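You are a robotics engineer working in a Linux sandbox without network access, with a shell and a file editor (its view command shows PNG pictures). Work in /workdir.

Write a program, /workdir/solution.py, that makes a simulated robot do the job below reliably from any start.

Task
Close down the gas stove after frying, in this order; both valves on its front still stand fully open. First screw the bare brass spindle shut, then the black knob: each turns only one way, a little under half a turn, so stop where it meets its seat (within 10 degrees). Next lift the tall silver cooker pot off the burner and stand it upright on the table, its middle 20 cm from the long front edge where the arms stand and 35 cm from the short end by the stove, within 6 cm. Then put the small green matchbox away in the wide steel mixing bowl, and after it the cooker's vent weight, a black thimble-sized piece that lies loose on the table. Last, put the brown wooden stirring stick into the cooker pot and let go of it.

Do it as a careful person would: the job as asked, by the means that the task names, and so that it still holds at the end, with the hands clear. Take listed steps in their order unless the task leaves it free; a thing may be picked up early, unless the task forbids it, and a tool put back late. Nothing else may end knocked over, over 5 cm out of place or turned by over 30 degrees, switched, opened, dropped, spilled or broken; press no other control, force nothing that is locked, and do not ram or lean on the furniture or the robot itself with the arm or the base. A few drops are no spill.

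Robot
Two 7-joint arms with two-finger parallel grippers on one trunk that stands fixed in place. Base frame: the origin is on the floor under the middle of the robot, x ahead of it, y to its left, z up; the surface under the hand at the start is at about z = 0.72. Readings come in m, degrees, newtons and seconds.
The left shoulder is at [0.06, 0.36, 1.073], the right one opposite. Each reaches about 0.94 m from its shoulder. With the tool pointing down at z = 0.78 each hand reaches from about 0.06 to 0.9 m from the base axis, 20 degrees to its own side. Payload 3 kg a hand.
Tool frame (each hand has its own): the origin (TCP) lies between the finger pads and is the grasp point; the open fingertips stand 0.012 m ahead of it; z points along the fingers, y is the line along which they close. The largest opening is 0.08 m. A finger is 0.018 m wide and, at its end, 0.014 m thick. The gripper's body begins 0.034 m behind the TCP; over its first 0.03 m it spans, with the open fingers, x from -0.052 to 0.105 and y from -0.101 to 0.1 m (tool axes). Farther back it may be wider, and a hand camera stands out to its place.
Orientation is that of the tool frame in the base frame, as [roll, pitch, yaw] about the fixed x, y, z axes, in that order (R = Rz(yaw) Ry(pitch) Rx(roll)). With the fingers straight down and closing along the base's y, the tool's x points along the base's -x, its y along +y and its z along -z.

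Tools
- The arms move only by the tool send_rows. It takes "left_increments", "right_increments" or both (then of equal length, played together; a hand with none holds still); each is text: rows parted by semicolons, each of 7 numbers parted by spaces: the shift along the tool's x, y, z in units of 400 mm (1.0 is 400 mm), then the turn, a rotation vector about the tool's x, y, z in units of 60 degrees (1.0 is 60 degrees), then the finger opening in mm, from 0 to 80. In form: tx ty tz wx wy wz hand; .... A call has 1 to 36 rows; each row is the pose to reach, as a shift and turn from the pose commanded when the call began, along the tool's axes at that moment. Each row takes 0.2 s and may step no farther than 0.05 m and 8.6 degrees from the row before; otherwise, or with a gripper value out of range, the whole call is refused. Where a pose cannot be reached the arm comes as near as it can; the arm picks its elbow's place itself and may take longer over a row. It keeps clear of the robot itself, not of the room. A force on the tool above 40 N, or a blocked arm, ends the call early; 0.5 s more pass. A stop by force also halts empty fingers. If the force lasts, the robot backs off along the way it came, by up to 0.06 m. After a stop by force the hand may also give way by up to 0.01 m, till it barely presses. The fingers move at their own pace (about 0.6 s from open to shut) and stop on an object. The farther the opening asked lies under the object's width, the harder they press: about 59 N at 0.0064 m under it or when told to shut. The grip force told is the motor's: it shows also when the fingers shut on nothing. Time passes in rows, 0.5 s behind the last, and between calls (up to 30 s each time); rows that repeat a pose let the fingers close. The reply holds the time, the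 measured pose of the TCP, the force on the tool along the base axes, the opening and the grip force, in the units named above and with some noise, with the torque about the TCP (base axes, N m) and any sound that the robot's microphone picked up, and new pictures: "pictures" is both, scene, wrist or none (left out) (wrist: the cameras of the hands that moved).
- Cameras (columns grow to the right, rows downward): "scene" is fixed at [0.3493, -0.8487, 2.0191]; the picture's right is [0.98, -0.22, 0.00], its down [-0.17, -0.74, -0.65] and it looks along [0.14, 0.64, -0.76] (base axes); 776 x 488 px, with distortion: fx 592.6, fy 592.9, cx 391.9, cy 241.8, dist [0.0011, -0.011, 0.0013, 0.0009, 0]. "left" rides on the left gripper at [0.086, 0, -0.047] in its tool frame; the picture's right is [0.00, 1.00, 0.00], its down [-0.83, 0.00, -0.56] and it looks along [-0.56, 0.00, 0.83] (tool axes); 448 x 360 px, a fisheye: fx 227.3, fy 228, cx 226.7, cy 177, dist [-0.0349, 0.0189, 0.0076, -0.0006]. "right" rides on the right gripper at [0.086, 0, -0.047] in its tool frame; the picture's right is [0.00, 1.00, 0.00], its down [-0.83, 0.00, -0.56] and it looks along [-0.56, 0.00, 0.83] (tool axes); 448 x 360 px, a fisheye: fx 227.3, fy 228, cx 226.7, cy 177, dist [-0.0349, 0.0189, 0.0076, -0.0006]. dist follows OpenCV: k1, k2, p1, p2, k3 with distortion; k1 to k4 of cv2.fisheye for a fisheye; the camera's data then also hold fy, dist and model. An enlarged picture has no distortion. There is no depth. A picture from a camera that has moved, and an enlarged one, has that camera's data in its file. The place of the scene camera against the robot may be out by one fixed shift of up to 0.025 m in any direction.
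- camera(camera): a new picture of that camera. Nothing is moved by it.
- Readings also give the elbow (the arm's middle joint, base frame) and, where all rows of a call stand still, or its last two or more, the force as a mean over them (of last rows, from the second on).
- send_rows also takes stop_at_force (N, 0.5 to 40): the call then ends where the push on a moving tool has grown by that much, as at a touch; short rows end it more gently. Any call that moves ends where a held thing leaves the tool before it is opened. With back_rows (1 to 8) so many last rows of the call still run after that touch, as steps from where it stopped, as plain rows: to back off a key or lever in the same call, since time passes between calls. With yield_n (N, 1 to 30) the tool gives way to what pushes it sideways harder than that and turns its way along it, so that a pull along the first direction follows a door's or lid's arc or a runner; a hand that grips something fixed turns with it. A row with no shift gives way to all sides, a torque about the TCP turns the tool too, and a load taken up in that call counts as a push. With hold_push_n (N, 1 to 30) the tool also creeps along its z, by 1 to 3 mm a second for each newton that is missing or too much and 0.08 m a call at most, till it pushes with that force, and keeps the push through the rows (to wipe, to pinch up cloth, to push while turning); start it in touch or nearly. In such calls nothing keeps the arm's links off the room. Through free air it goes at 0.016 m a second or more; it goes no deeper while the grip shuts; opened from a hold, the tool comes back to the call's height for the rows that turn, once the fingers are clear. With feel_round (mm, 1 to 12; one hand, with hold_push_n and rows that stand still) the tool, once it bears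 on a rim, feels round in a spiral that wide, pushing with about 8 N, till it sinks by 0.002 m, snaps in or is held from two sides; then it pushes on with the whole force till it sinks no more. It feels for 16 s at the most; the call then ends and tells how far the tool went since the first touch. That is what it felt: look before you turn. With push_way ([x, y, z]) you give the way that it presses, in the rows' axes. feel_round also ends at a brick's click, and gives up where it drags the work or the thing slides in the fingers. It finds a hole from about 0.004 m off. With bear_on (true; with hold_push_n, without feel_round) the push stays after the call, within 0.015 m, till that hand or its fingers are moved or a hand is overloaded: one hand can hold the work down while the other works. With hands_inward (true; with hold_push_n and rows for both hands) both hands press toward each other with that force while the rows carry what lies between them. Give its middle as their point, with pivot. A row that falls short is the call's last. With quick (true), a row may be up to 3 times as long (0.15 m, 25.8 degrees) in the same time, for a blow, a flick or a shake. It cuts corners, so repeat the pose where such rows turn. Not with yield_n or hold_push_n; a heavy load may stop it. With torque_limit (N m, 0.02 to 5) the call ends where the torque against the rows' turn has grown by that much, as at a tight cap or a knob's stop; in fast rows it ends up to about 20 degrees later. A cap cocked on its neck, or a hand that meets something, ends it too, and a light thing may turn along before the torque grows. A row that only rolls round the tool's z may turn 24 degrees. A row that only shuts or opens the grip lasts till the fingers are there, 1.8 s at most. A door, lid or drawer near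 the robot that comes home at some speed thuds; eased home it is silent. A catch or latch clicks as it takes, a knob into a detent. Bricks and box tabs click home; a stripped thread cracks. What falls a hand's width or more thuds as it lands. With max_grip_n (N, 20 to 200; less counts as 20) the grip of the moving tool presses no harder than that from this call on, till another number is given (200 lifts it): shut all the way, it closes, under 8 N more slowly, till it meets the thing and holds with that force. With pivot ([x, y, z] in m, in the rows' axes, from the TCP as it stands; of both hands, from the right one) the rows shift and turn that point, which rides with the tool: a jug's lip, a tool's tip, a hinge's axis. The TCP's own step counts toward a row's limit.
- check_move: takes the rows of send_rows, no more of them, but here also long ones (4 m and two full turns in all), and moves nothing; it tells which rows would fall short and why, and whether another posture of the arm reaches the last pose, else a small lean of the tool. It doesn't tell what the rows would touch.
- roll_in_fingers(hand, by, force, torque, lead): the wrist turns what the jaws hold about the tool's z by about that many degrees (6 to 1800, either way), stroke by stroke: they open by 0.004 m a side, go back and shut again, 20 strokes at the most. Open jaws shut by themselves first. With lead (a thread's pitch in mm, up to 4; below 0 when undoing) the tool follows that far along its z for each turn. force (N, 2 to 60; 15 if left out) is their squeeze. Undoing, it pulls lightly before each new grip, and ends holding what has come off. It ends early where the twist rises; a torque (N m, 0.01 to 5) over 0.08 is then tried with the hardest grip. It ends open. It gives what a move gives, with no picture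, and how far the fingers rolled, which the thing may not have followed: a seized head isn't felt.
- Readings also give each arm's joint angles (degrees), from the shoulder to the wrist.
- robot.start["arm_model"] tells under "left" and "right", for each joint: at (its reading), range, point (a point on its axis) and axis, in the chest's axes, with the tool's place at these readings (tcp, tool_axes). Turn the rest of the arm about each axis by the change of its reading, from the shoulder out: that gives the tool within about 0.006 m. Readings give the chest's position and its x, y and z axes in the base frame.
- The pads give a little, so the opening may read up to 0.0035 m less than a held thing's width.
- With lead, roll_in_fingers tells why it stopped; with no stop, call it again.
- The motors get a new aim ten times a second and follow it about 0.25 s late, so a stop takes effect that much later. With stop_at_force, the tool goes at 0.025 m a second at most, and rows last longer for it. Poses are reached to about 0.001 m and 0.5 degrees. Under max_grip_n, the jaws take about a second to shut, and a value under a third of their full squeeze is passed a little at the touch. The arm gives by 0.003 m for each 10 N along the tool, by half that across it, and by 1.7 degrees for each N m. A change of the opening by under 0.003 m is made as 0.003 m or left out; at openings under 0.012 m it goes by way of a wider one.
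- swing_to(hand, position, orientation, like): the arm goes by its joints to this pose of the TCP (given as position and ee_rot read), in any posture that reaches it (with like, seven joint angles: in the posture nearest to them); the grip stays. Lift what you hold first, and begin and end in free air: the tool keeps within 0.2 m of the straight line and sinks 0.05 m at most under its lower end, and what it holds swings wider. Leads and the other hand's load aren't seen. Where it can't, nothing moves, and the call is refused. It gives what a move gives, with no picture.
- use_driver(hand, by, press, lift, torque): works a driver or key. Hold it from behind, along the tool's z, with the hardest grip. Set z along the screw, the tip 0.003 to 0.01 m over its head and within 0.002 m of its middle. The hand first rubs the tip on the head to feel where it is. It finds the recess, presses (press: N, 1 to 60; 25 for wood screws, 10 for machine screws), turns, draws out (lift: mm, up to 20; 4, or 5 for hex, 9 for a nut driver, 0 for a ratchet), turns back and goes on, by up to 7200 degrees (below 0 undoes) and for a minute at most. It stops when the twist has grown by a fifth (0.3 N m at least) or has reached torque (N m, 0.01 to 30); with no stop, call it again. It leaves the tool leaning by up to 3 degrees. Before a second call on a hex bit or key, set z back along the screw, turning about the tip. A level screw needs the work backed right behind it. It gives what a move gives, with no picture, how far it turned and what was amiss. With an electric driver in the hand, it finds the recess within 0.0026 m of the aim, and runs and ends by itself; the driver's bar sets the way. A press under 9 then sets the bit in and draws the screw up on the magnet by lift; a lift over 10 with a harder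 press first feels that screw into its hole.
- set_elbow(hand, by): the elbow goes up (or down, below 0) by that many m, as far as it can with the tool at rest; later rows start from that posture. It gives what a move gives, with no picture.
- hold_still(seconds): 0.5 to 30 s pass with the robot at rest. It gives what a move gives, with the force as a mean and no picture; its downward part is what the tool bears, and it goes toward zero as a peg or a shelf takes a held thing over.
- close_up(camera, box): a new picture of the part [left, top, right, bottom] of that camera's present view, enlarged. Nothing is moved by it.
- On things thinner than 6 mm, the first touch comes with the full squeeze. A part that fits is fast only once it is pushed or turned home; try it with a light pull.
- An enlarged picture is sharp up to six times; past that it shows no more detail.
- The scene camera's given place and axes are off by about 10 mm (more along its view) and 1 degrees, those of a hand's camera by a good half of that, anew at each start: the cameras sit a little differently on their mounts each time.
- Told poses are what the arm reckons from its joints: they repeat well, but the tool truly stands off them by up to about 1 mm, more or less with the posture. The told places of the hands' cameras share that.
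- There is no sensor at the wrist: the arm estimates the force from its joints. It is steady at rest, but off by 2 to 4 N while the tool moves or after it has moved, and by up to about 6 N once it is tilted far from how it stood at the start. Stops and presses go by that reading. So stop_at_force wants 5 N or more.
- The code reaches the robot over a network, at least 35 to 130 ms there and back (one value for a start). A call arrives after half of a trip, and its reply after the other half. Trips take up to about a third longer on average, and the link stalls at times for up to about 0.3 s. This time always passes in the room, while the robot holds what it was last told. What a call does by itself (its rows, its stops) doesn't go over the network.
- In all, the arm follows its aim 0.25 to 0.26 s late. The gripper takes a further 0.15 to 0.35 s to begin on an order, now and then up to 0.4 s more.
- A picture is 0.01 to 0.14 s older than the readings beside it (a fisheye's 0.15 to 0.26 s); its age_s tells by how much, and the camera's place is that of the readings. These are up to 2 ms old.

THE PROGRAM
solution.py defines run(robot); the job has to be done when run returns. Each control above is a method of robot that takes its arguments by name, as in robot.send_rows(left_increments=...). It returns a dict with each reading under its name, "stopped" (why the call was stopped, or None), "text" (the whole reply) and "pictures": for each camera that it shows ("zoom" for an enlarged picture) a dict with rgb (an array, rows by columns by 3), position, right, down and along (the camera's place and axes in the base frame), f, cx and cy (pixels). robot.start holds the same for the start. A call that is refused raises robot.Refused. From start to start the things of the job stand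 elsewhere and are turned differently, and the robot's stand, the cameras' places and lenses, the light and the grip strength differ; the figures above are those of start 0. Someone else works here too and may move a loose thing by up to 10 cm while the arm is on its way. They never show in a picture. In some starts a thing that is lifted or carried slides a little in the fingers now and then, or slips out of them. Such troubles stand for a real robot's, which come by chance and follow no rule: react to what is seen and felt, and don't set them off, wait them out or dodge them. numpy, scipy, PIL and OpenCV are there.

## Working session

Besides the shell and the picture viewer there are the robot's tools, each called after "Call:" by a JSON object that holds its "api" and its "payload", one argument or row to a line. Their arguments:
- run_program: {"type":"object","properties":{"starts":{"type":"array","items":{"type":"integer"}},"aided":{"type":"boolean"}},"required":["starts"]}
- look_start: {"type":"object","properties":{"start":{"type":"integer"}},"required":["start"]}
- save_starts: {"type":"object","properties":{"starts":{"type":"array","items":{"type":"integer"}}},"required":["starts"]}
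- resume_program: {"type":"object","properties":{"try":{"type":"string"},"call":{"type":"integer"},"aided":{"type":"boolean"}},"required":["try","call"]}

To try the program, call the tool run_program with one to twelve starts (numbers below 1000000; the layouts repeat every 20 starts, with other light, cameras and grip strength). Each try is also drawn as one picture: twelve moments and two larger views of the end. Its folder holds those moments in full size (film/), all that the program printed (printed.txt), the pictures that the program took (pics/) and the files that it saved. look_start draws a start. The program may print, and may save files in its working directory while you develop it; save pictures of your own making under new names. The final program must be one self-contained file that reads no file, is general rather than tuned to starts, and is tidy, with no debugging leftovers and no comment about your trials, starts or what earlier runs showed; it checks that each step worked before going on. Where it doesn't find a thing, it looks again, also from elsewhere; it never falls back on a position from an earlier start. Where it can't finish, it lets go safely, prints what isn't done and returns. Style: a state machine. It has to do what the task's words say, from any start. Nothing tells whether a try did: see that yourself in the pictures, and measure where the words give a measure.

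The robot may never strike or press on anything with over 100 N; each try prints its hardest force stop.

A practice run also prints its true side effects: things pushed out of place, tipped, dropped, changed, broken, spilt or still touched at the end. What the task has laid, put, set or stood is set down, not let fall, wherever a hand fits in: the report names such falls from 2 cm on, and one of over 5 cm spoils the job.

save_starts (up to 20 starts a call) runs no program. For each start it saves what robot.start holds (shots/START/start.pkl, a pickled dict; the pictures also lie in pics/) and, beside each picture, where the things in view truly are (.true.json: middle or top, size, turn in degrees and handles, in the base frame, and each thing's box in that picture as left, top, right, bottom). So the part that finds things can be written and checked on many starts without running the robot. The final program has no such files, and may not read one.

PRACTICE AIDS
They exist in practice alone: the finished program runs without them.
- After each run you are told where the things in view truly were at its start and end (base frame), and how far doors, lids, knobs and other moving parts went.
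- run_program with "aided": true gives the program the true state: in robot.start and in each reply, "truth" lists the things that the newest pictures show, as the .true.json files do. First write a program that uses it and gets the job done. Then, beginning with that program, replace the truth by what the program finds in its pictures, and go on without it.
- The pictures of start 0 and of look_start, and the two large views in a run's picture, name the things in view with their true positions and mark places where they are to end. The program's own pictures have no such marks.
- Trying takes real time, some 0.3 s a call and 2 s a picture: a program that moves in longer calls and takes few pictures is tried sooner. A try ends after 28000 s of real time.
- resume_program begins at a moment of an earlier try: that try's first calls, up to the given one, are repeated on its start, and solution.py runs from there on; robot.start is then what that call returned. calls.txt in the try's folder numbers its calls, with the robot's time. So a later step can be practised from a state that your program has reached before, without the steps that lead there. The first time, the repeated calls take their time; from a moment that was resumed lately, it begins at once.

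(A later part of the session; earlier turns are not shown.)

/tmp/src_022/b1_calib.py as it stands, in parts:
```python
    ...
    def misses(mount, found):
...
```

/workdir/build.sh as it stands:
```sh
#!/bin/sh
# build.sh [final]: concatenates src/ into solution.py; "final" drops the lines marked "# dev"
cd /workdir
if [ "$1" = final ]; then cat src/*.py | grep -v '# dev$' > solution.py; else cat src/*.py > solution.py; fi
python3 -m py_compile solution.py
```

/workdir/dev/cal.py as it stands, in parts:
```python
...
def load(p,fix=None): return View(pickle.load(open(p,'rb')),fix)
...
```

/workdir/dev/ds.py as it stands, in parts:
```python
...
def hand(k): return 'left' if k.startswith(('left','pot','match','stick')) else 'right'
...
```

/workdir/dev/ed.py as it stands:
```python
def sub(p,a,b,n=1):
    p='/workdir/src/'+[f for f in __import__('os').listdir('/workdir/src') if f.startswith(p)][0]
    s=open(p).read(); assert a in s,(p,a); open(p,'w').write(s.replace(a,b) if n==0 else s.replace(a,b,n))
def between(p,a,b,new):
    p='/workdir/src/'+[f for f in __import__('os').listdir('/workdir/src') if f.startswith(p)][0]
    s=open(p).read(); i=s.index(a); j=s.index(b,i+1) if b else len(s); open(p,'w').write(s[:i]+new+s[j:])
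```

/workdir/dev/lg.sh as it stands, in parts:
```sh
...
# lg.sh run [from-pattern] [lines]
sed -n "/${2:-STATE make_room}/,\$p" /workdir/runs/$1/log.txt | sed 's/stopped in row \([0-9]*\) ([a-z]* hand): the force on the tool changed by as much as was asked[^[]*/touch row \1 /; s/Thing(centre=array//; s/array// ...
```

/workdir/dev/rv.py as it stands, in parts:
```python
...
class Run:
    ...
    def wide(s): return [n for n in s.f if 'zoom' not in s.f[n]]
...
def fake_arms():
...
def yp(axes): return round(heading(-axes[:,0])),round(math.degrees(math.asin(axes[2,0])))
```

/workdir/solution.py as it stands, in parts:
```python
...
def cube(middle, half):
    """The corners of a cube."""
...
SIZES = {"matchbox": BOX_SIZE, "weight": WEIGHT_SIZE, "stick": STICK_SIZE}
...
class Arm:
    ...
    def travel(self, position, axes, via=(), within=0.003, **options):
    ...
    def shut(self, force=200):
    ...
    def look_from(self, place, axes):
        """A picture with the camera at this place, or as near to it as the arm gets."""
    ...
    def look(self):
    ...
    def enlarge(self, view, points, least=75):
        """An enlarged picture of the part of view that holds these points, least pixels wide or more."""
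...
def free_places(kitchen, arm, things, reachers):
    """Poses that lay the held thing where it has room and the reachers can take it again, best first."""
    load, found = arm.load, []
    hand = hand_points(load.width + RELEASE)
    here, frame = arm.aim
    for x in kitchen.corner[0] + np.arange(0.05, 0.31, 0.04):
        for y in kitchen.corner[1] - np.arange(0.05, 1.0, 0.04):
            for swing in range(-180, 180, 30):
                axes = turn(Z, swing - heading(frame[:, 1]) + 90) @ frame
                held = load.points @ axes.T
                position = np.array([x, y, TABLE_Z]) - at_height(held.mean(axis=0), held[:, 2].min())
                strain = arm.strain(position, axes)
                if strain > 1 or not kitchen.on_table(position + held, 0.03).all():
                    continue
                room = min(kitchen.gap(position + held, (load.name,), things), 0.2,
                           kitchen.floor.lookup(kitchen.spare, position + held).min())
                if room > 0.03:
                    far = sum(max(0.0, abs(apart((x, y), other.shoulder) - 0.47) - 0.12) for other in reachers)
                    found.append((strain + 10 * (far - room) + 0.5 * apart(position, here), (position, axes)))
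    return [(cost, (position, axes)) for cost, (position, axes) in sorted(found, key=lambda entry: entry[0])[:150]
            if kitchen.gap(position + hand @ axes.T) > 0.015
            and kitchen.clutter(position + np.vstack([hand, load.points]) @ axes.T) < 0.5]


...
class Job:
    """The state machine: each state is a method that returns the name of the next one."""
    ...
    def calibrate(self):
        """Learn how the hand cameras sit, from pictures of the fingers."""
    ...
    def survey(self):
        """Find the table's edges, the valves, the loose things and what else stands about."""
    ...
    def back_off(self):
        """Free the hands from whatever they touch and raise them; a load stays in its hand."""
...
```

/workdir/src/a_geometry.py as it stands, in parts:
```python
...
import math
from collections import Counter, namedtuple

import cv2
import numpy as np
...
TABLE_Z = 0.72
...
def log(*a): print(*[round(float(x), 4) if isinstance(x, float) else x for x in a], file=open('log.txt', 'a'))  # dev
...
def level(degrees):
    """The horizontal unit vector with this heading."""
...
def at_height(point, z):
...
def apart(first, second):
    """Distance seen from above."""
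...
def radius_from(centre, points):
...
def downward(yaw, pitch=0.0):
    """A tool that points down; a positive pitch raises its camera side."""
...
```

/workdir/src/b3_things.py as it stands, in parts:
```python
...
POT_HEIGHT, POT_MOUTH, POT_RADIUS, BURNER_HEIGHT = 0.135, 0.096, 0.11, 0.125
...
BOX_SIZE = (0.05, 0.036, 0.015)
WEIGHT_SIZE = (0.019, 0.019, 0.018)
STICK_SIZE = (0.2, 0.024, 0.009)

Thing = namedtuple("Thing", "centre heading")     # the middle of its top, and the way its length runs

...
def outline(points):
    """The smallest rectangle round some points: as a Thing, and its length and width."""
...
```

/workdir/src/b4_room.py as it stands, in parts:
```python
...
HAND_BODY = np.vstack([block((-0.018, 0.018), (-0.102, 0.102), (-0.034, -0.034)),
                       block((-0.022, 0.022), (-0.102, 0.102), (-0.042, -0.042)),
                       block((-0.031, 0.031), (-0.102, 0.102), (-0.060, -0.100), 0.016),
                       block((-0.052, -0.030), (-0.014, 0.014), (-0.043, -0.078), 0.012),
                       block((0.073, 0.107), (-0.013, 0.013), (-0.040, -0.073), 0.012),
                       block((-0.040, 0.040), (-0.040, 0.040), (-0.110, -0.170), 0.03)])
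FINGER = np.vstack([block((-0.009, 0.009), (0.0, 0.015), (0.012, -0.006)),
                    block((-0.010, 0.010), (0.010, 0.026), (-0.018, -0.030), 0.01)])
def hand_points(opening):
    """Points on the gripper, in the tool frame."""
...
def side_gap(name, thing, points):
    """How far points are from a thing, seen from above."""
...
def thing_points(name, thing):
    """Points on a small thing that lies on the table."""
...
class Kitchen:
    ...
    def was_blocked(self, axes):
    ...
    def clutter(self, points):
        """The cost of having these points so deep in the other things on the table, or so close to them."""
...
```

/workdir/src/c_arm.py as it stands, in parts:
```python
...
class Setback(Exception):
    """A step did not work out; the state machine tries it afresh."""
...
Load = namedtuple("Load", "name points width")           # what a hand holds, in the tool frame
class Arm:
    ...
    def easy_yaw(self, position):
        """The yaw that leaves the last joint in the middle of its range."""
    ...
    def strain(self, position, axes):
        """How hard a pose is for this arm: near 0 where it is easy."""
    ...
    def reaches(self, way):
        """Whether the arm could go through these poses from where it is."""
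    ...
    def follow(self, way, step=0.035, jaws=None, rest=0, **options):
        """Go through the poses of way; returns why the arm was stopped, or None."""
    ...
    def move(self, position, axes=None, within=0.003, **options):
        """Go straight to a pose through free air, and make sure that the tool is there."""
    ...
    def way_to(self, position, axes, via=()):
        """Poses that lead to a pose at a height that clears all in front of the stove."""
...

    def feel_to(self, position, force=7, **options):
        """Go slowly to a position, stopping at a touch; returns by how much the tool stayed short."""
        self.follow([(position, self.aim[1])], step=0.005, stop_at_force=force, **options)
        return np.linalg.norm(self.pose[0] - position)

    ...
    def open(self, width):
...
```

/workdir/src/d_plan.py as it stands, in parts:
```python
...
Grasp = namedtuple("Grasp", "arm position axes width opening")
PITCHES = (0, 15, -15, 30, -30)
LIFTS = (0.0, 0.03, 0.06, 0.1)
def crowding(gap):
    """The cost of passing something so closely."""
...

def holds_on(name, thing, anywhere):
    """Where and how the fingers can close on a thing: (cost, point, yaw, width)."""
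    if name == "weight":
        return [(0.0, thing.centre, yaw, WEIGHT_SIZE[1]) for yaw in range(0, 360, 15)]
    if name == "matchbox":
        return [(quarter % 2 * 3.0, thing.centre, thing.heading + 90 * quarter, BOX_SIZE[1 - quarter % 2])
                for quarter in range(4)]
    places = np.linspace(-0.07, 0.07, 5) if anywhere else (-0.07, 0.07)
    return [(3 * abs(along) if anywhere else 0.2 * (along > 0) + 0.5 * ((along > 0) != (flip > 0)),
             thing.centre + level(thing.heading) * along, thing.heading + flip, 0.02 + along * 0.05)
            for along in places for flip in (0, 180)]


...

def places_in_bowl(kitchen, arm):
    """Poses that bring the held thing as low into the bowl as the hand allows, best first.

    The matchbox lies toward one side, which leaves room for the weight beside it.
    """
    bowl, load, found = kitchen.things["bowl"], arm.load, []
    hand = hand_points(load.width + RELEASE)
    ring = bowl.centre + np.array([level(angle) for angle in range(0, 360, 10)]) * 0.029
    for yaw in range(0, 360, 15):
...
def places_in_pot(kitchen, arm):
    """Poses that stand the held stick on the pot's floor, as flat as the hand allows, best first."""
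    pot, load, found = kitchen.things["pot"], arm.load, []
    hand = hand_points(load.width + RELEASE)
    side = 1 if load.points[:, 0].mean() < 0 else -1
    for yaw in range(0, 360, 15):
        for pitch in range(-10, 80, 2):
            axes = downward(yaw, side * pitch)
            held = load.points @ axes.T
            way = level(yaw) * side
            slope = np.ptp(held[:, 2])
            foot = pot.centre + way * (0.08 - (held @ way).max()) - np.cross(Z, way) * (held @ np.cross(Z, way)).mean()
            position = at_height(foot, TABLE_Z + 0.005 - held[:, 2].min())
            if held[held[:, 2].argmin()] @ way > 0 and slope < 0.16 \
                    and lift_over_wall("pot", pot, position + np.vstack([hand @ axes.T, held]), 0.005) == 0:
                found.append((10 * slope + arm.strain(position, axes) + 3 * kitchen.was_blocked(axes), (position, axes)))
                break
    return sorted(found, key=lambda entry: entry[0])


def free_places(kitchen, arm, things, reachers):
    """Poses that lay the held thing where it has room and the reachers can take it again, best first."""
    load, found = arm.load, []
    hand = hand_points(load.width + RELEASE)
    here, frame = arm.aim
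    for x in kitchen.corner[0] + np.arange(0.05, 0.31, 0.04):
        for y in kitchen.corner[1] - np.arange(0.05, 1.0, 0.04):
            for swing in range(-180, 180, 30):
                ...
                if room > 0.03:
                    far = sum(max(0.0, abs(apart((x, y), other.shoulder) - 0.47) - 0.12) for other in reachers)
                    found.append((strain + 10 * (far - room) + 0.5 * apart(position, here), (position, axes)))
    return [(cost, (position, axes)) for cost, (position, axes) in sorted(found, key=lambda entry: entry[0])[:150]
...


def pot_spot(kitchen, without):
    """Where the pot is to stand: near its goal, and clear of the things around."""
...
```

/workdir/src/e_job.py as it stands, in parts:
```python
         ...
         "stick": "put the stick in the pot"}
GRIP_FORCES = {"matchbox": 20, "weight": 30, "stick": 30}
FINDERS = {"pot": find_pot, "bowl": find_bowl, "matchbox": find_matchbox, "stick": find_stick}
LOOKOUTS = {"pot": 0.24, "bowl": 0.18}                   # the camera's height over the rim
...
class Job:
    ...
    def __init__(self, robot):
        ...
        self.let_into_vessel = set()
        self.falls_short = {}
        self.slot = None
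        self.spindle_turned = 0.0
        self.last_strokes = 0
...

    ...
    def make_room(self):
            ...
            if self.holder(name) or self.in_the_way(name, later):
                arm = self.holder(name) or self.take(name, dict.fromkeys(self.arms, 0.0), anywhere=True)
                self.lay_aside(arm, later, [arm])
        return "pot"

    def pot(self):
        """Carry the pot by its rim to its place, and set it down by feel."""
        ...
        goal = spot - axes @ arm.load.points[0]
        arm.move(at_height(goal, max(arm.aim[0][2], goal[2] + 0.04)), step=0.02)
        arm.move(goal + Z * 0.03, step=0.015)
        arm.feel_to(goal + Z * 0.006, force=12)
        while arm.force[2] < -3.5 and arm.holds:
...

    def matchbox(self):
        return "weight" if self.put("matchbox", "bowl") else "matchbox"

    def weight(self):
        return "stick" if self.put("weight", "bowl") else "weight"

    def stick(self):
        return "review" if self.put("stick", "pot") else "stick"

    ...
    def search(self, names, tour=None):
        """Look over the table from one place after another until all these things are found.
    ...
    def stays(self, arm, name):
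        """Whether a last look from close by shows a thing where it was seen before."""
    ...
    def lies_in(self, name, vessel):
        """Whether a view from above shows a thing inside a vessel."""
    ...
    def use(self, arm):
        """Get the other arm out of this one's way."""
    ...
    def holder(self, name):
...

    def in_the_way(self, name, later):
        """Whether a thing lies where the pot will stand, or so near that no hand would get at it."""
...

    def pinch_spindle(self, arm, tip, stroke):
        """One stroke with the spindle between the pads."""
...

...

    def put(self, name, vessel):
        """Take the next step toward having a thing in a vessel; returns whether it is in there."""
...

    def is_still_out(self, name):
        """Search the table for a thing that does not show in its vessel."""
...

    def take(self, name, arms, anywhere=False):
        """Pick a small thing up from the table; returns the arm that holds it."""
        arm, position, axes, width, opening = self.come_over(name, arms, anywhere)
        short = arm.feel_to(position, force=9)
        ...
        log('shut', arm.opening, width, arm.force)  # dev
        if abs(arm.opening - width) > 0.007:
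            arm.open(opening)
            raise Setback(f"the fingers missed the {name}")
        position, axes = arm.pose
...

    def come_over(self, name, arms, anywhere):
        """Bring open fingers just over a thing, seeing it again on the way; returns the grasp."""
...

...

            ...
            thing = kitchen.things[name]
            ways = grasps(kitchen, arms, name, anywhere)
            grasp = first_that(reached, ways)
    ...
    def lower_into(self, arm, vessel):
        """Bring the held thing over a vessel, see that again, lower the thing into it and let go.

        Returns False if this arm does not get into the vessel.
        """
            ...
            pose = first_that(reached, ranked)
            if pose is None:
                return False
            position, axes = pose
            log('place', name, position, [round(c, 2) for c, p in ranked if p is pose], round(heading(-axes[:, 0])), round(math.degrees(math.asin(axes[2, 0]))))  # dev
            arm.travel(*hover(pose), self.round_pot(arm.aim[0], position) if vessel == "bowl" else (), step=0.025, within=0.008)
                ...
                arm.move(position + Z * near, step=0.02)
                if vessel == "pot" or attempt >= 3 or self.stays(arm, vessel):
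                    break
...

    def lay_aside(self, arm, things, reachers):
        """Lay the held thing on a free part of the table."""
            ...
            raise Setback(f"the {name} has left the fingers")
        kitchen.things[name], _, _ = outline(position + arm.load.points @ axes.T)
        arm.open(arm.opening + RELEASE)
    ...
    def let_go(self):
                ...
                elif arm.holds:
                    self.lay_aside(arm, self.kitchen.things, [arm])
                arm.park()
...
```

```bash
cd /workdir && sed -n 56,84p runs/050_start9/log.txt | sed 's/the force on the tool//; s/Thing(centre=array//; s/array//' | cut -c1-200; python3 - <<'E'
exec(open('dev/rv.py').read())
R=Run('050_start9'); print([(n,R.hand[n][0],np.round(R[n].position,2).tolist()) for n in R.wide() if n>120][:14])
E
```

```text
park left [-26.7, -13.7, -24.5, 116.3, -5.8, 76.4, -49.1]
spot right weight (([ 0.4374, -0.4206,  0.738 ]), 0) [1.35]
room stick 3.3816
park right [-0.5, -19.1, -46.7, 116.0, -14.3, 77.8, -42.5]
grasp stick left [0.4095 0.3238 0.734 ] [(0.36, 'l', True), (0.44, 'r', False), (0.44, 'r', False)] 22 0
spot left stick (([0.3428, 0.2977, 0.726 ]), 22) 
stays [0.0016922010540787555]
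down 0.0013 [-0.9  1.4  1.6]
touch 0.003 1.6 7.4 0.7324
shut 0.0231 0.0235 [-1.5  1.1  0.3]
aside stick [0.4698 0.4245 0.7354] 0
stop left stopped in row 7 (left hand):  changed by as much as was asked; the commanded pose now lies on the row's line, as far along as the tool got [0.47   0.4244 0.7356] [-1.7  0.7  0.5] 0.0231
spot left stick None 
spot left stick (([0.4019, 0.4223, 0.726 ]), 0) 
STATE pot
pot ([0.8799, 0.3023, 0.98  ]), heading=0.0) [0.73, 0.44, 0.27]
pot up [ -0.1  -0.2 -10.3] 0.005
stop left stopped in row 5 (left hand):  passed its limit at 54 N (the readings are from after the stop); the commanded pose is now the measured one [0.3318 0.1244 0.8413] [ 0.1  0.1 -7.4] 0.005
pot down 0.0091 [-1.7  0.3 -1.7]
pot ([0.424, 0.122, 0.855]), heading=0.0) [0.71, 0.21, 0.2]
STATE matchbox
grasp matchbox left [0.6155 0.2733 0.7359] [(6.49, 'l', True), (7.14, 'l', False), (7.51, 'l', False)] 0 -15
spot left matchbox (([0.6214, 0.2779, 0.735 ]), 138) 
grasp matchbox left [0.6214 0.2779 0.7359] [(6.1, 'l', True), (7.71, 'l', False), (7.9, 'l', False)] -42 -15
spot left matchbox (([0.6215, 0.2782, 0.735 ]), 137) 
spot left matchbox (([0.6208, 0.2787, 0.735 ]), 137) 
stays 0.0008
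down 0.0013 [-0.8  0.5  2. ]
shut 0.0356 0.036 [-0.8  0.4  2. ]
[(126, 'l', [0.58, 0.32, 0.83]), (135, 'l', [0.58, 0.32, 0.83]), (143, 'l', [0.58, 0.32, 0.83]), (149, 'r', [0.54, -0.1, 0.93]), (152, 'r', [0.54, 0.02, 0.93]), (170, 'r', [0.57, -0.11, 0.93]), (173, 'r', [0.57, 0.01, 0.93]), (190, 'r', [0.55, -0.09, 0.93]), (193, 'r', [0.55, 0.03, 0.93]), (198, 'l', [0.34, 0.19, 1.2]), (209, 'r', [0.33, -0.28, 1.21]), (215, 'l', [0.26, 0.27, 0.99]), (218, 'l', [0.32, 0.29, 0.84]), (227, 'l', [0.33, 0.29, 0.82])]
```

```bash
cd /workdir && grep -h "^shut" runs/04[0-9]_*/log.txt runs/050_*/log.txt | awk '{d=($2-$3)*1000; k=$3; a[k]=a[k] sprintf(" %.1f",d)} END{for(k in a) print k, a[k]}'; grep -h "^pot down" runs/049_*/log.txt runs/050_*/log.txt | cut -c1-50 | tr '\n' ';'; grep -h "passed its limit" runs/04[5-9]_*/log.txt runs/050_*/log.txt | sed 's/.*limit at//; s/(the readings[^[]*//'
```

```text
0.0165  0.3 -0.2 0.1 -16.5 0.1 0.0 0.1 0.2
0.02  0.7 0.5 0.6 0.6 0.5
0.0235  -0.3 -23.5 -0.3 -4.5 -0.4 -0.4 -0.4
0.0218  0.9
0.036  -0.3 -0.2 -0.2 -0.4 -0.2 -0.3 -0.4 -0.3 -0.2 -0.3 -0.2 -0.4 -0.3 -0.3 -0.4
0.019  -1.1 -0.5 -0.5 -0.6 -1.3 -1.4 -0.8 -0.9 -0.9 -0.6 -1.1 -0.6 -0.5 -0.8
0.0182  0.3 0.3
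pot down 0.0048 [ 0.4 -0.2 -6.1];pot down 0.0036 [-0.1  0.1 -7.1];pot down 0.0024 [-0.2  0.6 -5.4];pot down 0.0012 [-1.2 -1.  -4.2];pot down 0.0 [-1.6  0.4  0.6];pot down 0.0048 [-1.3  0.3 -7.4];pot down 0.0036 [-1.8  0.5 -6.1];pot down 0.0024 [-2.2  0.9 -5.5];pot down 0.0012 [-1.3  0.5 -5.6];pot down 0.0 [-2.7  0.8 -4.8];pot down -0.0012 [-0.7  1.1 -2.3];pot down 0.0048 [-1.3  0.1 -7.3];pot down 0.0036 [ 0.2 -1.3 -7. ];pot down 0.0024 [ 0.5 -0.4 -6.6];pot down 0.0012 [ 0.4  0.2 -3.8];pot down 0.0 [ 0.  -2.2 -2. ];pot down 0.0048 [-0.7  1.3 -4.9];pot down 0.0036 [-0.5  2.  -4. ];pot down 0.0024 [-2.5  1.  -0.9];pot down 0.0048 [ 0.1  0.4 -5.8];pot down 0.0036 [ 0.3  0.6 -5.1];pot down 0.0024 [-4.3  6.1 12.3];pot down 0.0048 [-1.1 -0.4 -6.8];pot down 0.0036 [-0.6  0.1 -7.2];pot down 0.0024 [-2.  -0.6 -6.6];pot down 0.0012 [-1.5 -1.2 -6.7];pot down 0.0 [-0.8  0.  -5.9];pot down -0.0012 [-3.4  0.2 -3.3];pot down 0.0048 [ 0.7  0.6 -6.7];pot down 0.0036 [ 1.4  0.9 -6.4];pot down 0.0024 [ 0.2  1.1 -6.1];pot down 0.0012 [-0.2  0.9 -5.8];pot down 0.0 [-0.4  0.8 -4.4];pot down -0.0012 [-2.4  4.7  8.9];pot down 0.0048 [-1.2  0.2 -6.6];pot down 0.0036 [ 0.1  1.2 -6.5];pot down 0.0024 [-1.7  1.1 -5.9];pot down 0.0012 [-1.9  0.3 -3.7];pot down 0.0 [-3.8  0.1 -0.3];pot down 0.0048 [ 1.3  1.1 -6.9];pot down 0.0036 [ 1.8  0.2 -6.9];pot down 0.0024 [ 0.8  0.2 -5.6];pot down 0.0012 [-0.4  0.4 -4.7];pot down 0.0 [-0.8 -0.5 -5. ];pot down -0.0012 [-1.   2.3  2.8];pot down 0.0048 [-0.1  2.2 -7.7];pot down 0.0036 [ 0.3  1.8 -6.1];pot down 0.0024 [-1.2  2.  -6.6];pot down 0.0012 [-1.7  2.3 -5.4];pot down 0.0 [ 0.8  2.  -5.7];pot down -0.0012 [-3.6  2.1  5. ];pot down 0.0048 [ 0.3  1.5 -9.2];pot down 0.0036 [ 0.   1.  -8.3];pot down 0.0024 [-0.7  0.3 -7.1];pot down 0.0012 [-1.3  0.8 -5.5];pot down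 0.0 [-3.3  0.1 -2.6];pot down 0.0048 [-2.5 -1.5 -7.5];pot down 0.0036 [-2.5 -1.5 -7.4];pot down 0.0024 [-1.9 -2.9 -7.2];pot down 0.0012 [-1.6 -2.  -5.6];pot down 0.0 [-2.5 -1.6 -3.8];pot down -0.0012 [-2.5 -1.6 -3.4];pot down 0.0048 [-0.7  0.1 -6.1];pot down 0.0036 [-0.6  0.3 -5.7];pot down 0.0024 [-1.4  0.1 -5.2];pot down 0.0012 [-1.1  0.  -5.1];pot down 0.0 [-1.5 -0.8 -4.8];pot down -0.0012 [-4.   0.7  0.8];pot down 0.0091 [-1.7  0.3 -1.7]; 40 N [0.6419 0.309  0.8076] [-11.7  -0.7  11. ] 0.0
 40 N [-11.7  -0.7  11. ] [-0.583  -1.2431 -0.5694]
 54 N [0.3318 0.1244 0.8413] [ 0.1  0.1 -7.4] 0.005
```

```bash
cd /workdir && grep -h "^stop" runs/0[3-5]*/log.txt | sed 's/stopped in row [0-9]* ([a-z]* hand)//' | cut -c1-70 | sed 's/[0-9]* N.*//; s/^stop [a-z]*//' | sort | uniq -c; grep -l "no longer\|left the\|slipped" runs/0[3-5]*/log.txt; ls runs | tail -32 | tr '\n' ' '
```

```text
     17  : the force on the tool changed by as much as was asked; th
      2  : the force on the tool changed by as much as was asked; the
      7  : the force on the tool passed its limit at 
      2  : the held thing left the tool; the commanded pose is now t
      3  : the held thing left the tool; the commanded pose is now th
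runs/037_start18/log.txt
runs/049_start0/log.txt
runs/049_start11/log.txt
031_start18 032_start18 033_start18 034_start18 035_start18 036_start18 037_start18 038_start18 039_start18 040_start18 041_start18 042_start18 043_start18 044_start18 045_start18 046_start18 047_start18 048_start18 049_start0 049_start101 049_start105 049_start11 049_start18 049_start3 050_start0 050_start101 050_start18 050_start2 050_start3 050_start4 050_start7 050_start9 
```

```bash
cd /workdir && for r in 037_start18 049_start0 049_start11; do echo == $r; grep -B4 -A9 "^stop.*held thing left" runs/$r/log.txt | sed 's/; the commanded[^[]*/ /; s/Thing(centre=array//; s/array//' | grep -v "^park\|  cm " | cut -c1-130 | head -32; done
```

```text
== 037_start18
(0, 0.0005) missed
(-0.006, 0.008) open 0.0069 0.0069 grip 34.1 34.9 [(16, 0.0), (19, 0.6), (20, 1.1), (20, 2.2)] [ 5.4 23.5  1.1]
(-0.008, 0.008) open 0.0069 0.0069 grip 23.3 23.0 [(11, 0.1), (12, 0.1), (13, 1.3), (13, 2.1)] [ 4.6 16.3 -0.3]
(-0.009, 0.008) open 0.0069 0.0069 grip 34.6 35.2 [(15, 0.1), (19, 0.6), (19, 1.0), (20, 2.1)] [ 5.3 23.7  0.9]
stop left stopped in row 2 (left hand): the held thing left the tool [0.6616 0.273  0.8094] [-0.7 -0.6  4.4] 0.0
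(-0.01, 0.008) open 0.0067 0.0 grip 35.7 0.2 [(14, 0.0), (17, 0.1), (19, 1.0), (0, 7.7)] [ 3.4  2.9 -0.6]
(-0.011, 0.008) missed
(0.008, 0.008) open 0.0069 0.0069 grip 36.0 34.7 [(14, 0.1), (18, 0.1), (20, 0.4), (21, 1.6)] [ 5.7 24.9  5.6]
stop left stopped in row 2 (left hand): the held thing left the tool [0.6487 0.2715 0.7882] [-2.5  0.1  5.5] 0.0
(0.009, 0.008) open 0.0069 0.0 grip 36.3 0.0 [(10, 0.0), (15, 0.1), (17, 0.1), (2, 7.1)] [3.3 5.  0.1]
(0.01, 0.008) missed
(0, 0.017) open 0.0069 0.0071 grip 35.6 35.5 [(23, 1.5), (29, 1.5), (28, 1.5), (30, 1.6)] [ 4.6 33.9  3.1]
inner face [(17, 4.7, 0.4), (18, 5.4, 0.9), (17, 6.1, 2.1), (17, 7.3, 3.4)] 0.0418
side 34.1 [(-2, 0.0, 0.0069), (-5, 0.0, 0.0069), (-7, 0.0, 0.0069), (-9, 0.0, 0.0069), (-11, 0.0, 0.0069), (-13, 0.0, 0.0069), (-1
== 049_start0
touch 0.004 -0.7 4.7 0.7327
shut 0.0168 0.0165 [ 0.6 -0.8 -1.2]
STATE stick
place stick [0.3602 0.1147 0.8476] [1.35] 105 -40
stop right stopped in row 5 (right hand): the held thing left the tool [0.24   0.2933 0.8821] [ 0.3  0.2 -1.4] 0.0002
SETBACK stick the right arm was stopped (stopped in row 5 (right hand): the held thing left the tool 
STATE stick
spot right pot (([0.376, 0.071, 0.855]), 0) [0.72, 0.21, 0.18]
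lies_in stick []
spot right pot (([0.375, 0.07 , 0.855]), 0) [0.78, 0.49, 0.17]
lies_in stick []
spot left stick (([0.262 , 0.2759, 0.726 ]), 4) 
STATE stick
--
SETBACK stick there is no free place for the stick
stop right stopped in row 5 (right hand): the held thing left the tool [0.1913 0.2695 0.815 ] [-0.8 -0.8 -1.2] 0.0
STATE stick
spot right pot None []
short right [ 0.24 -0.66  1.18] [  3.5   0.2 -21.2] 0.2 [-145.7, 86.5, 133.7, 134.2, -53.8, 116.7, -1.2]
spot left pot (([0.3749, 0.0678, 0.72  ]), 0) [0.62, 0.48, 0.44]
spot left pot (([0.3769, 0.0738, 0.72  ]), 0) [0.46]
lies_in stick []
spot left stick (([0.2459, 0.2743, 0.726 ]), 3) 
STATE stick
== 049_start11
down 0.0007 [-0.1  0.3  1.2]
shut 0.0356 0.036 [-0.1  0.3  1.5]
STATE matchbox
place matchbox [ 0.333  -0.1728  0.752 ] [1.76] -105 0
stop left stopped in row 5 (left hand): the held thing left the tool [0.6211 0.2268 0.8797] [0.7 0.7 1.5] 0.0238
SETBACK matchbox the left arm was stopped (stopped in row 5 (left hand): the held thing left the tool 
STATE matchbox
spot left bowl (([ 0.3363, -0.1602,  0.782 ]), 0) [0.83, 0.17, 0.15]
lies_in matchbox []
spot left bowl (([ 0.3363, -0.1602,  0.782 ]), 0) [0.81, 0.18, 0.17]
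lies_in matchbox []
spot left matchbox (([0.623 , 0.2247, 0.735 ]), 144) 
STATE matchbox
grasp matchbox left [0.623  0.2247 0.7359] [(2.35, 'l', True), (3.94, 'l', False), (4.07, 'l', False)] -36 -15
```

```bash
cd /workdir && cp -r src /tmp/src_050 && python3 - <<'E'
exec(open('dev/ed.py').read())
sub('a_','from collections import Counter, namedtuple\n','from collections import Counter, namedtuple\nfrom itertools import chain, islice\n')
sub('b3','STICK_SIZE = (0.2, 0.024, 0.009)\n','STICK_SIZE = (0.2, 0.024, 0.009)\nSTICK_WIDTHS = {-0.07: 0.0166, -0.035: 0.0186, 0.0: 0.0206, 0.035: 0.0226, 0.07: 0.0232}    # counted from its middle\n')
sub('c_','''    def feel_to(self, position, force=7, **options):
        """Go slowly to a position, stopping at a touch; returns by how much the tool stayed short."""
        self.follow([(position, self.aim[1])], step=0.005, stop_at_force=force, **options)''','''    def feel_to(self, position, force, step=0.004, **options):
        """Go slowly to a position, stopping at a touch; returns by how much the tool stayed short."""
        self.follow([(position, self.aim[1])], step, stop_at_force=force, **options)''')
between('d_','def holds_on','def places_in_bowl','''def holds_on(name, thing):
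    """Where and how the fingers can close on a thing: (cost, point, yaw, width).

    The stick goes into the pot only if it is held by an end, and it should not hide the camera's view.
    """
    if name == "weight":
        return [(0.0, thing.centre, yaw, WEIGHT_SIZE[1]) for yaw in range(0, 360, 15)]
    if name == "matchbox":
        return [(quarter % 2 * 3.0, thing.centre, thing.heading + 90 * quarter, BOX_SIZE[1 - quarter % 2])
                for quarter in range(4)]
    return [(3.0 if abs(along) < 0.07 else 0.5 * ((along > 0) != (flip > 0)),
             thing.centre + level(thing.heading) * along, thing.heading + flip, width)
            for along, width in STICK_WIDTHS.items() for flip in (0, 180)]


def grasps(kitchen, arms, name, things):
    """The ways to take a thing off the table with their costs, best first; arms gives each arm's own cost."""
    found = []
    for cost, point, yaw, width in holds_on(name, things[name]):
        opening = width + (0.012 if name == "matchbox" else 0.018)
        for pitch in PITCHES:
            axes = downward(yaw, pitch)
            hand = hand_points(opening) @ axes.T
            position = at_height(point, TABLE_Z + 0.002 - (FINGER @ axes[2]).min())
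            swept = np.vstack([position + hand + Z * lift for lift in LIFTS])
            gap = min(kitchen.gap(swept, (name,), things), position[2] + (HAND_BODY @ axes[2]).min() - TABLE_Z)
            room = crowding(gap) + kitchen.clutter(position + hand) / 3 + 3 * kitchen.was_blocked(axes)
            slant = abs(pitch) / (15 if name == "stick" else 40)
            found += [(cost + room + slant + own + arm.strain(position, axes), Grasp(arm, position, axes, width, opening))
                      for arm, own in arms.items()]
    return sorted((entry for entry in found if entry[0] < 20), key=lambda entry: entry[0])


def is_handy(kitchen, arms, name, things):
    """Whether a hand gets at a thing with ease."""
    log('  handy', name, things[name].centre, round(things[name].heading), [round(c, 2) for c, _ in grasps(kitchen, arms, name, things)[:1]])  # dev
    return any(cost < min(arms.values()) + 1.5 for cost, _ in grasps(kitchen, arms, name, things))


def first_that(test, ranked, most=40):
    """The first of some ranked entries that passes a test, or None."""
    return next((entry for _, entry in islice(ranked, most) if test(entry)), None)


''')
sub('d_','''    """Poses that stand the held stick on the pot's floor, as flat as the hand allows, best first."""''','''    """Poses that stand the held stick on the pot's floor, leaning to its wall as flat as the hand allows, best first."""''')
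sub('d_','''            way = level(yaw) * side
            slope = np.ptp(held[:, 2])
            foot = pot.centre + way * (0.08 - (held @ way).max()) - np.cross(Z, way) * (held @ np.cross(Z, way)).mean()
            position = at_height(foot, TABLE_Z + 0.005 - held[:, 2].min())''','''            way, across = level(yaw) * side, level(yaw + 90)
            slope = np.ptp(held[:, 2])
            spot = pot.centre - way * (POT_MOUTH - 0.012 + (held @ way).min()) - across * (held @ across).mean()
            position = at_height(spot, TABLE_Z + 0.005 - held[:, 2].min())''')
sub('d_','''def free_places(kitchen, arm, things, reachers):
    """Poses that lay the held thing where it has room and the reachers can take it again, best first."""''','''def free_places(kitchen, arm, things, takers):
    """Poses that lay the held thing where it has room and lies in the reach of a taker, best first."""''')
sub('d_','''far = sum(max(0.0, abs(apart((x, y), other.shoulder) - 0.47) - 0.12) for other in reachers)
                    found.append((strain + 10 * (far - room) + 0.5 * apart(position, here), (position, axes)))''','''far = min(own + 10 * max(0.0, abs(apart((x, y), taker.shoulder) - 0.47) - 0.12)
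                              for taker, own in takers.items())
                    found.append((strain + far - 10 * room + 0.5 * apart(position, here), (position, axes)))''')

sub('e_','''GRIP_FORCES = {"matchbox": 20, "weight": 30, "stick": 30}
''','''VESSEL_OF = {"matchbox": "bowl", "weight": "bowl", "stick": "pot"}
GRIP_FORCES = {"matchbox": 20, "weight": 30, "stick": 30}
GRIP_SLACKS = {"matchbox": 0.003, "weight": 0.003, "stick": 0.0008}      # the stick's taper tells where it is held
''')
sub('e_','''        self.falls_short = {}
''','''        self.falls_short = {}
        self.misses = Counter()
''')
sub('e_','''                arm = self.holder(name) or self.take(name, dict.fromkeys(self.arms, 0.0), anywhere=True)
                self.lay_aside(arm, later, [arm])''','''                self.lay_aside(self.holder(name) or self.take(name), later)''')
sub('e_','''        arm.move(goal + Z * 0.03, step=0.015)
        arm.feel_to(goal + Z * 0.006, force=12)''','''        arm.move(goal + Z * 0.04, step=0.015)
        arm.feel_to(goal + Z * 0.006, force=8, step=0.0015)''')
sub('e_','max(arm.aim[0][2], goal[2] + 0.04)','max(arm.aim[0][2], goal[2] + 0.05)')
sub('e_','self.put("matchbox", "bowl")','self.put("matchbox")')
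sub('e_','self.put("weight", "bowl")','self.put("weight")')
sub('e_','self.put("stick", "pot")','self.put("stick")')
between('e_','    def in_the_way','    def pinch_spindle','''    def takers(self, name):
        """Each arm with its cost of bringing a thing to its vessel."""
        over = self.kitchen.things["bowl"].centre if VESSEL_OF[name] == "bowl" else self.kitchen.pot_goal
        return {arm: min(arm.strain(over, downward(arm.easy_yaw(over))), 2) + 5 * (arm is self.falls_short.get(name))
                for arm in self.arms}

    def in_the_way(self, name, later):
        """Whether a thing lies where the pot will stand, or so near that no hand would get at it."""
        thing, spot = self.kitchen.things[name], later["pot"].centre
        return (side_gap(name, thing, spot) < POT_RADIUS + 0.02
                or apart(thing.centre, spot) < 0.3 and not is_handy(self.kitchen, self.takers(name), name, later))

''')
between('e_','    def put(self','    def is_still_out','''    def put(self, name):
        """Take the next step toward having a thing in its vessel; returns whether it is in there."""
        kitchen, arm, vessel = self.kitchen, self.holder(name), VESSEL_OF[name]
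        if name in self.done:
            return True
        if vessel not in kitchen.things:
            self.search({vessel})
        elif arm:
            if not self.lower_into(arm, vessel):
                self.lay_aside(arm, kitchen.things)
        elif name in kitchen.things:
            self.take(name)
        elif self.lies_in(name, vessel) or self.lies_in(name, vessel) or not self.is_still_out(name):
            self.done.add(name)
        return name in self.done

''')
sub('e_','def take(self, name, arms, anywhere=False):','def take(self, name):')
sub('e_','self.come_over(name, arms, anywhere)','self.come_over(name)')
sub('e_','''        if abs(arm.opening - width) > 0.007:
            arm.open(opening)
            raise Setback(f"the fingers missed the {name}")''','''        if abs(arm.opening - width) > GRIP_SLACKS[name] * (1 + self.misses[name] / 2):
            self.misses[name] += 1
            arm.open(opening)
            raise Setback(f"the fingers have not closed on the {name} where they should")''')
sub('e_','def come_over(self, name, arms, anywhere):','def come_over(self, name):')
sub('e_','ways = grasps(kitchen, arms, name, anywhere)','ways = grasps(kitchen, self.takers(name), name, kitchen.things)')
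sub('e_','''            if pose is None:
                return False
''','''            if pose is None:
                self.falls_short[name] = arm if ranked else None
                return False
''')
sub('e_','''        Returns False if this arm does not get into the vessel.''','''        Returns False if this arm or this grip does not get it in.''')
sub('e_','attempt >= 3 or self.stays(arm, vessel)','attempt >= 2 or self.stays(arm, vessel)')
between('e_','    def lay_aside','        if pose is None:\n            raise Setback(f"there is no free','''    def lay_aside(self, arm, things):
        """Lay the held thing on a free part of the table, if possible where it is handy among these things."""
        kitchen, name = self.kitchen, arm.holds

        def laid(position, axes):
            return outline(position + arm.load.points @ axes.T)[0]

        takers = self.takers(name)
        ranked = free_places(kitchen, arm, things, takers)
        handy = (entry for entry in ranked if is_handy(kitchen, takers, name, {**things, name: laid(*entry[1])}))
        pose = first_that(lambda pose: self.use(arm).reaches(arm.way_to(*pose)), chain(islice(handy, 20), ranked))
''')
sub('e_','kitchen.things[name], _, _ = outline(position + arm.load.points @ axes.T)','kitchen.things[name] = laid(position, axes)')
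sub('e_','self.lay_aside(arm, self.kitchen.things, [arm])','self.lay_aside(arm, self.kitchen.things)')
E
./build.sh && grep -n "feel_to" src/*.py | cut -c1-140
```

```text
src/c_arm.py:180:    def feel_to(self, position, force, step=0.004, **options):
src/e_job.py:146:        arm.feel_to(goal + Z * 0.006, force=8, step=0.0015)
src/e_job.py:319:        if arm.feel_to(spindle_pose(tip, 10, -0.003)[0], force=10) > 0.004:
src/e_job.py:350:        if arm.feel_to(position, force=10) > 0.004:
src/e_job.py:382:        if arm.feel_to(hold, force=10) > 0.004:
src/e_job.py:421:        short = arm.feel_to(position, force=9)
src/e_job.py:472:            if arm.feel_to(position + Z * 0.06, force=12, rest=1) > 0.005:
src/e_job.py:523:        short = arm.feel_to(position, force=9)
src/e_job.py:552:        arm.feel_to(position, force=9)
src/e_job.py:580:                    arm.feel_to(at_height(arm.aim[0], TABLE_Z), force=12)
```

```bash
cd /workdir && cat > dev/t_room.py <<'E'
exec(open('dev/rv.py').read())
import time
log=lambda *a:None
for run in sys.argv[1:]:
    K=kitchen(run); arms=fake_arms(); tk=dict.fromkeys(arms,0.0)
    spot,room=pot_spot(K,("stick","weight")); later={**K.things,'pot':Thing(spot,0.)}
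    st=K.things['stick']
    inway=side_gap('stick',st,spot)<POT_RADIUS+.02 or apart(st.centre,spot)<.3 and not is_handy(K,tk,'stick',later)
    c,g=grasps(K,tk,'stick',K.things if inway else later)[0]
    arm=g.arm; arm.aim=(g.position,g.axes); arm.load=Load('stick',(thing_points('stick',st)-g.position)@g.axes,g.width)
    print(run,st.centre,round(st.heading),'inway',inway,'grasp',round(c,2),arm.side,g.width,yp(g.axes))
    if inway:
        t=time.time(); K.things.pop('stick'); ranked=free_places(K,arm,later,tk); t1=time.time()
        for i,(c,(p,a)) in enumerate(ranked):
            th=outline(p+arm.load.points@a.T)[0]
            if is_handy(K,tk,'stick',{**later,'stick':th}): break
        print('   aside',len(ranked),i,round(c,2),th.centre,round(th.heading),round(grasps(K,tk,'stick',{**later,'stick':th})[0][0],2),round(t1-t,1),round(time.time()-t1,1))
    K.things['pot']=later['pot']; r=places_in_pot(K,arm)
    if r:
        c,(p,a)=r[0]; pts=p+arm.load.points@a.T; print('   pot',len(r),round(c,2),p-at_height(spot,0),yp(a),'foot r',radius_from(spot,pts[pts[:,2].argmin()]).round(3),'top',radius_from(spot,pts[pts[:,2].argmax()]).round(3),pts[:,2].max().round(3))
E
python3 dev/t_room.py 050_start{0,101,18,2,3,4,7,9} 049_start{105,11}
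```

```text
050_start0 [0.3043 0.2849 0.726 ] -6 inway True grasp 0.15 right 0.0232 (174, 0)
   aside 68 0 -0.4 [ 0.346 -0.546  0.72 ] 90 0.15 0.4 0.3
   pot 24 1.35 [ 0.     -0.0501  0.8473] (90, 40) foot r 0.07 top 0.079 0.86
050_start101 [0.2432 0.2285 0.726 ] 146 inway True grasp 0.31 right 0.0166 (146, 0)
   aside 26 0 -0.24 [0.388 0.256 0.72 ] 150 0.89 0.4 0.3
   pot 24 1.35 [ 0.     -0.0501  0.8473] (90, 40) foot r 0.07 top 0.079 0.86
050_start18 [0.4525 0.1553 0.726 ] 86 inway True grasp 0.0 right 0.0166 (86, 0)
   aside 68 0 -0.79 [ 0.308 -0.146  0.72 ] 150 0.09 0.4 0.3
   pot 24 1.35 [ 0.     -0.0501  0.8473] (90, 40) foot r 0.07 top 0.079 0.86
050_start2 [0.3533 0.2483 0.726 ] 172 inway True grasp 0.06 right 0.0166 (172, 0)
   aside 34 0 -0.27 [ 0.39  -0.494  0.72 ] 90 0.09 0.4 0.3
   pot 24 1.35 [ 0.013  -0.0484  0.8473] (105, 40) foot r 0.07 top 0.079 0.86
050_start3 [0.3916 0.2491 0.726 ] -172 inway True grasp 0.55 left 0.0166 (8, 0)
   aside 55 0 -0.53 [0.39  0.292 0.72 ] 150 1.11 0.3 0.3
   pot 24 1.35 [ 0.     -0.0501  0.8473] (-90, -40) foot r 0.07 top 0.079 0.86
050_start4 [0.3779 0.3452 0.726 ] -132 inway False grasp 0.19 left 0.0166 (-132, 0)
   pot 24 1.35 [-0.013   0.0484  0.8473] (-75, 40) foot r 0.07 top 0.079 0.86
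050_start7 [0.376 0.401 0.726] -11 inway False grasp 0.78 left 0.0232 (-11, 0)
   pot 24 1.35 [ 0.     -0.0501  0.8473] (-90, -40) foot r 0.069 top 0.079 0.86
050_start9 [0.3443 0.2982 0.726 ] 22 inway True grasp 0.43 left 0.0232 (-158, 0)
   aside 39 0 -0.41 [0.48  0.344 0.72 ] 120 0.0 0.3 0.3
   pot 24 1.35 [-0.013   0.0484  0.8473] (-75, 40) foot r 0.07 top 0.079 0.86
049_start105 [0.2779 0.3473 0.726 ] -173 inway True grasp 1.94 right 0.0166 (-173, 0)
   aside 27 0 -0.17 [ 0.386 -0.496  0.72 ] 90 0.09 0.3 0.3
   pot 24 1.35 [ 0.013  -0.0484  0.8473] (105, 40) foot r 0.07 top 0.079 0.86
049_start11 [0.373  0.1573 0.726 ] 78 inway True grasp 0.0 right 0.0166 (78, 0)
   aside 79 0 -0.81 [ 0.36  -0.548  0.72 ] 90 0.14 0.5 0.3
   pot 24 1.35 [ 0.     -0.0501  0.8473] (90, 40) foot r 0.07 top 0.079 0.86
```

```bash
cd /workdir && python3 - <<'E'
exec(open('dev/ed.py').read())
sub('d_','(load.name,), things), 0.2,','(load.name,), things), 0.1,')
E
tail -32 runs/044_start18/solution.py | head -22; grep -n "weight" runs/050_start7/log.txt | cut -c1-150 | tail -12; cat shots/0/pics/*right*.true.json 2>/dev/null | head -c 900; ls shots/0 shots/0/pics
```

```text
        if J.slot<85:
            f=turn(PANEL_OUT,-30)@facing_panel(0,40,0); grip(f); rot(f,np.linspace(0,min(93-J.slot,45),9)[1:]); slot('reset')
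    def truth():
        r=robot.camera(camera='scene')
        return [t['now'] for t in r['truth'] if 'spindle' in t['name']] if isinstance(r.get('truth'),list) else [t['now'] for t in r['truth']['things'] if 'spindle' in t['name']]
    def truthw():
        r=robot.camera(camera='left'); T=r['truth'] if isinstance(r.get('truth'),list) else r['truth']['things']
        return [t['now'] for t in T if 'spindle' in t['name']]
    def steps(f,angles):
        for a in angles:
            arm.follow([(hold,turn(PANEL_OUT,a)@f)],rest=1); log('  at',a,truthw(),arm.opening,arm.force,np.dot(arm.readings['torque'],PANEL_OUT))
    def go(poses,**kw):
        for i in range(0,len(poses),36):
            r=arm.robot.send_rows(**arm._rows(poses[i:i+36]),**kw); arm.take(r); arm.aim=arm.pose if r['stopped'] else poses[i:i+36][-1]
            if r['stopped']: log('   stopped',r['stopped']); break
    def uo(v): return np.round(np.array([PANEL_UP,PANEL_OUT,Y])@v,1)
    def press(tag,f,local,target=38,sweep=30):
        def pose(a,depth): g=turn(PANEL_OUT,a)@f; return tip-PANEL_OUT*depth-g@local,g
        arm.move(*pose(0,-0.02)); arm.move(*pose(0,-0.004),step=0.006)
        F0=arm.force; d=0.0
        while np.linalg.norm(arm.force)<target-2 and d<0.02:
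            d+=max(0.0005,(target-np.linalg.norm(arm.force))/8000); s=arm.follow([pose(0,d)],step=0.002,rest=1)
10:spot left weight None []
13:spot right weight (array([ 0.3366, -0.4022,  0.738 ]), 0) [1.27]
58:spot left weight None []
60:spot right weight (array([ 0.3364, -0.4022,  0.738 ]), 0) [1.21]
88:STATE weight
90:grasp weight right [ 0.3364 -0.4022  0.7369] [(1.98, 'r', True), (2.15, 'r', False), (2.2, 'r', False)] -60 30
91:spot right weight (array([ 0.3356, -0.401 ,  0.738 ]), 0) [1.49]
92:spot right weight (array([ 0.3356, -0.4008,  0.738 ]), 0) [1.46]
96:STATE weight
97:place weight [ 0.459  -0.1124  0.7531] [2.39] 120 0
102:STATE weight
104:lies_in weight [(array([-0.024,  0.025, -0.048]), 0)]
{"time_s": 0.0, "things": [{"name": "black gas knob", "centre": [0.661, -0.092, 0.795], "handles": [[0.657, -0.092, 0.798]], "moves": "turns", "axis": [-0.85, 0.0, 0.53], "pivot": [0.671, -0.092, 0.788], "now": 160.0, "shut_open": [0.0, 160.0], "box": [214, 153, 231, 174]}, {"name": "pressure cooker pot", "centre": [0.833, 0.253, 0.913], "size": [0.22, 0.22, 0.135], "yaw": -90.0, "tilt": 0, "foot_top_z": [0.845, 0.98], "box": [310, 198, 406, 287]}, {"name": "cooking table", "top": [0.535, -0.316, 0.72], "size": [1.478, 0.704], "yaw": -90.0}, {"name": "matchbox", "centre": [0.572, 0.228, 0.727], "size": [0.05, 0.036, 0.015], "yaw": -42.0, "tilt": 0, "foot_top_z": [0.72, 0.735], "box": [334, 107, 359, 134]}, {"name": "steel mixing bowl", "centre": [0.272, -0.136, 0.751], "size": [0.146, 0.146, 0.062], "yaw": 73.0, "tilt": 0, "foot_top_z": [0.72, 0.782], "box": [148, -53, 236, 21]}, {"name"shots/0:
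pics
start.pkl

shots/0/pics:
000_left.json
000_left.png
000_left.true.json
000_right.json
000_right.png
000_right.true.json
000_scene.json
000_scene.png
000_scene.true.json
```

```bash
cd /workdir && ./build.sh && cat >> solution.py <<'E'


def run(robot):
    import pickle
    J = Job(robot); J.calibrate(); J.survey(); K = J.kitchen
    def truth(name):
        r = robot.camera(camera='scene'); T = r['truth'] if isinstance(r.get('truth'), list) else r['truth']['things']
        return next((t for t in T if name in t['name'] and 'centre' in t), None)
    data = []
    for name, count in (('weight', 6), ('matchbox', 2)):
        for i in range(count):
            try:
                t = truth(name); log('truth', t)
                if t is None: break
                K.things[name] = Thing(at_height(t['centre'], TABLE_Z + SIZES[name][2]), t['yaw'])
                g = first_that(lambda g: J.use(g.arm).reaches(g.arm.way_to(g.position + Z * .14, g.axes) + [(g.position, g.axes)]), grasps(K, J.takers(name), name, K.things))
                arm = g.arm
                arm.travel(g.position + Z * .14, g.axes, jaws=45 if name == 'weight' else g.opening * 1000)
                arm.feel_to(g.position, 9); arm.shut(GRIP_FORCES[name]); w = arm.opening
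                arm.move(arm.aim[0] + Z * .04, step=.008)
                arm.move(arm.aim[0] + Z * (.03 + .02 * (i % 3)), step=.025)
                arm.follow([(arm.aim[0] + Z * .05, arm.aim[1])], step=.02, jaws=w * 1000 + 6, rest=5)
                robot.hold_still(seconds=2)
                t = truth(name); log('DROPPED', name, w, t)
                if t is None: break
                c = np.array(t['centre']); views = []
                v = arm.look(); views += [v, arm.enlarge(v, cube(c, .025))]
                v = arm.look_from(np.array([0.36, .25 * arm.sign, 1.2]), downward(0, 20)); views += [v, arm.enlarge(v, cube(c, .025))]
                data.append((name, t, [x.__dict__ for x in views])); pickle.dump(data, open('drops.pkl', 'wb'))
            except Setback as e:
                log('SETBACK', e); J.back_off()
E
```

```text
(no output)
```

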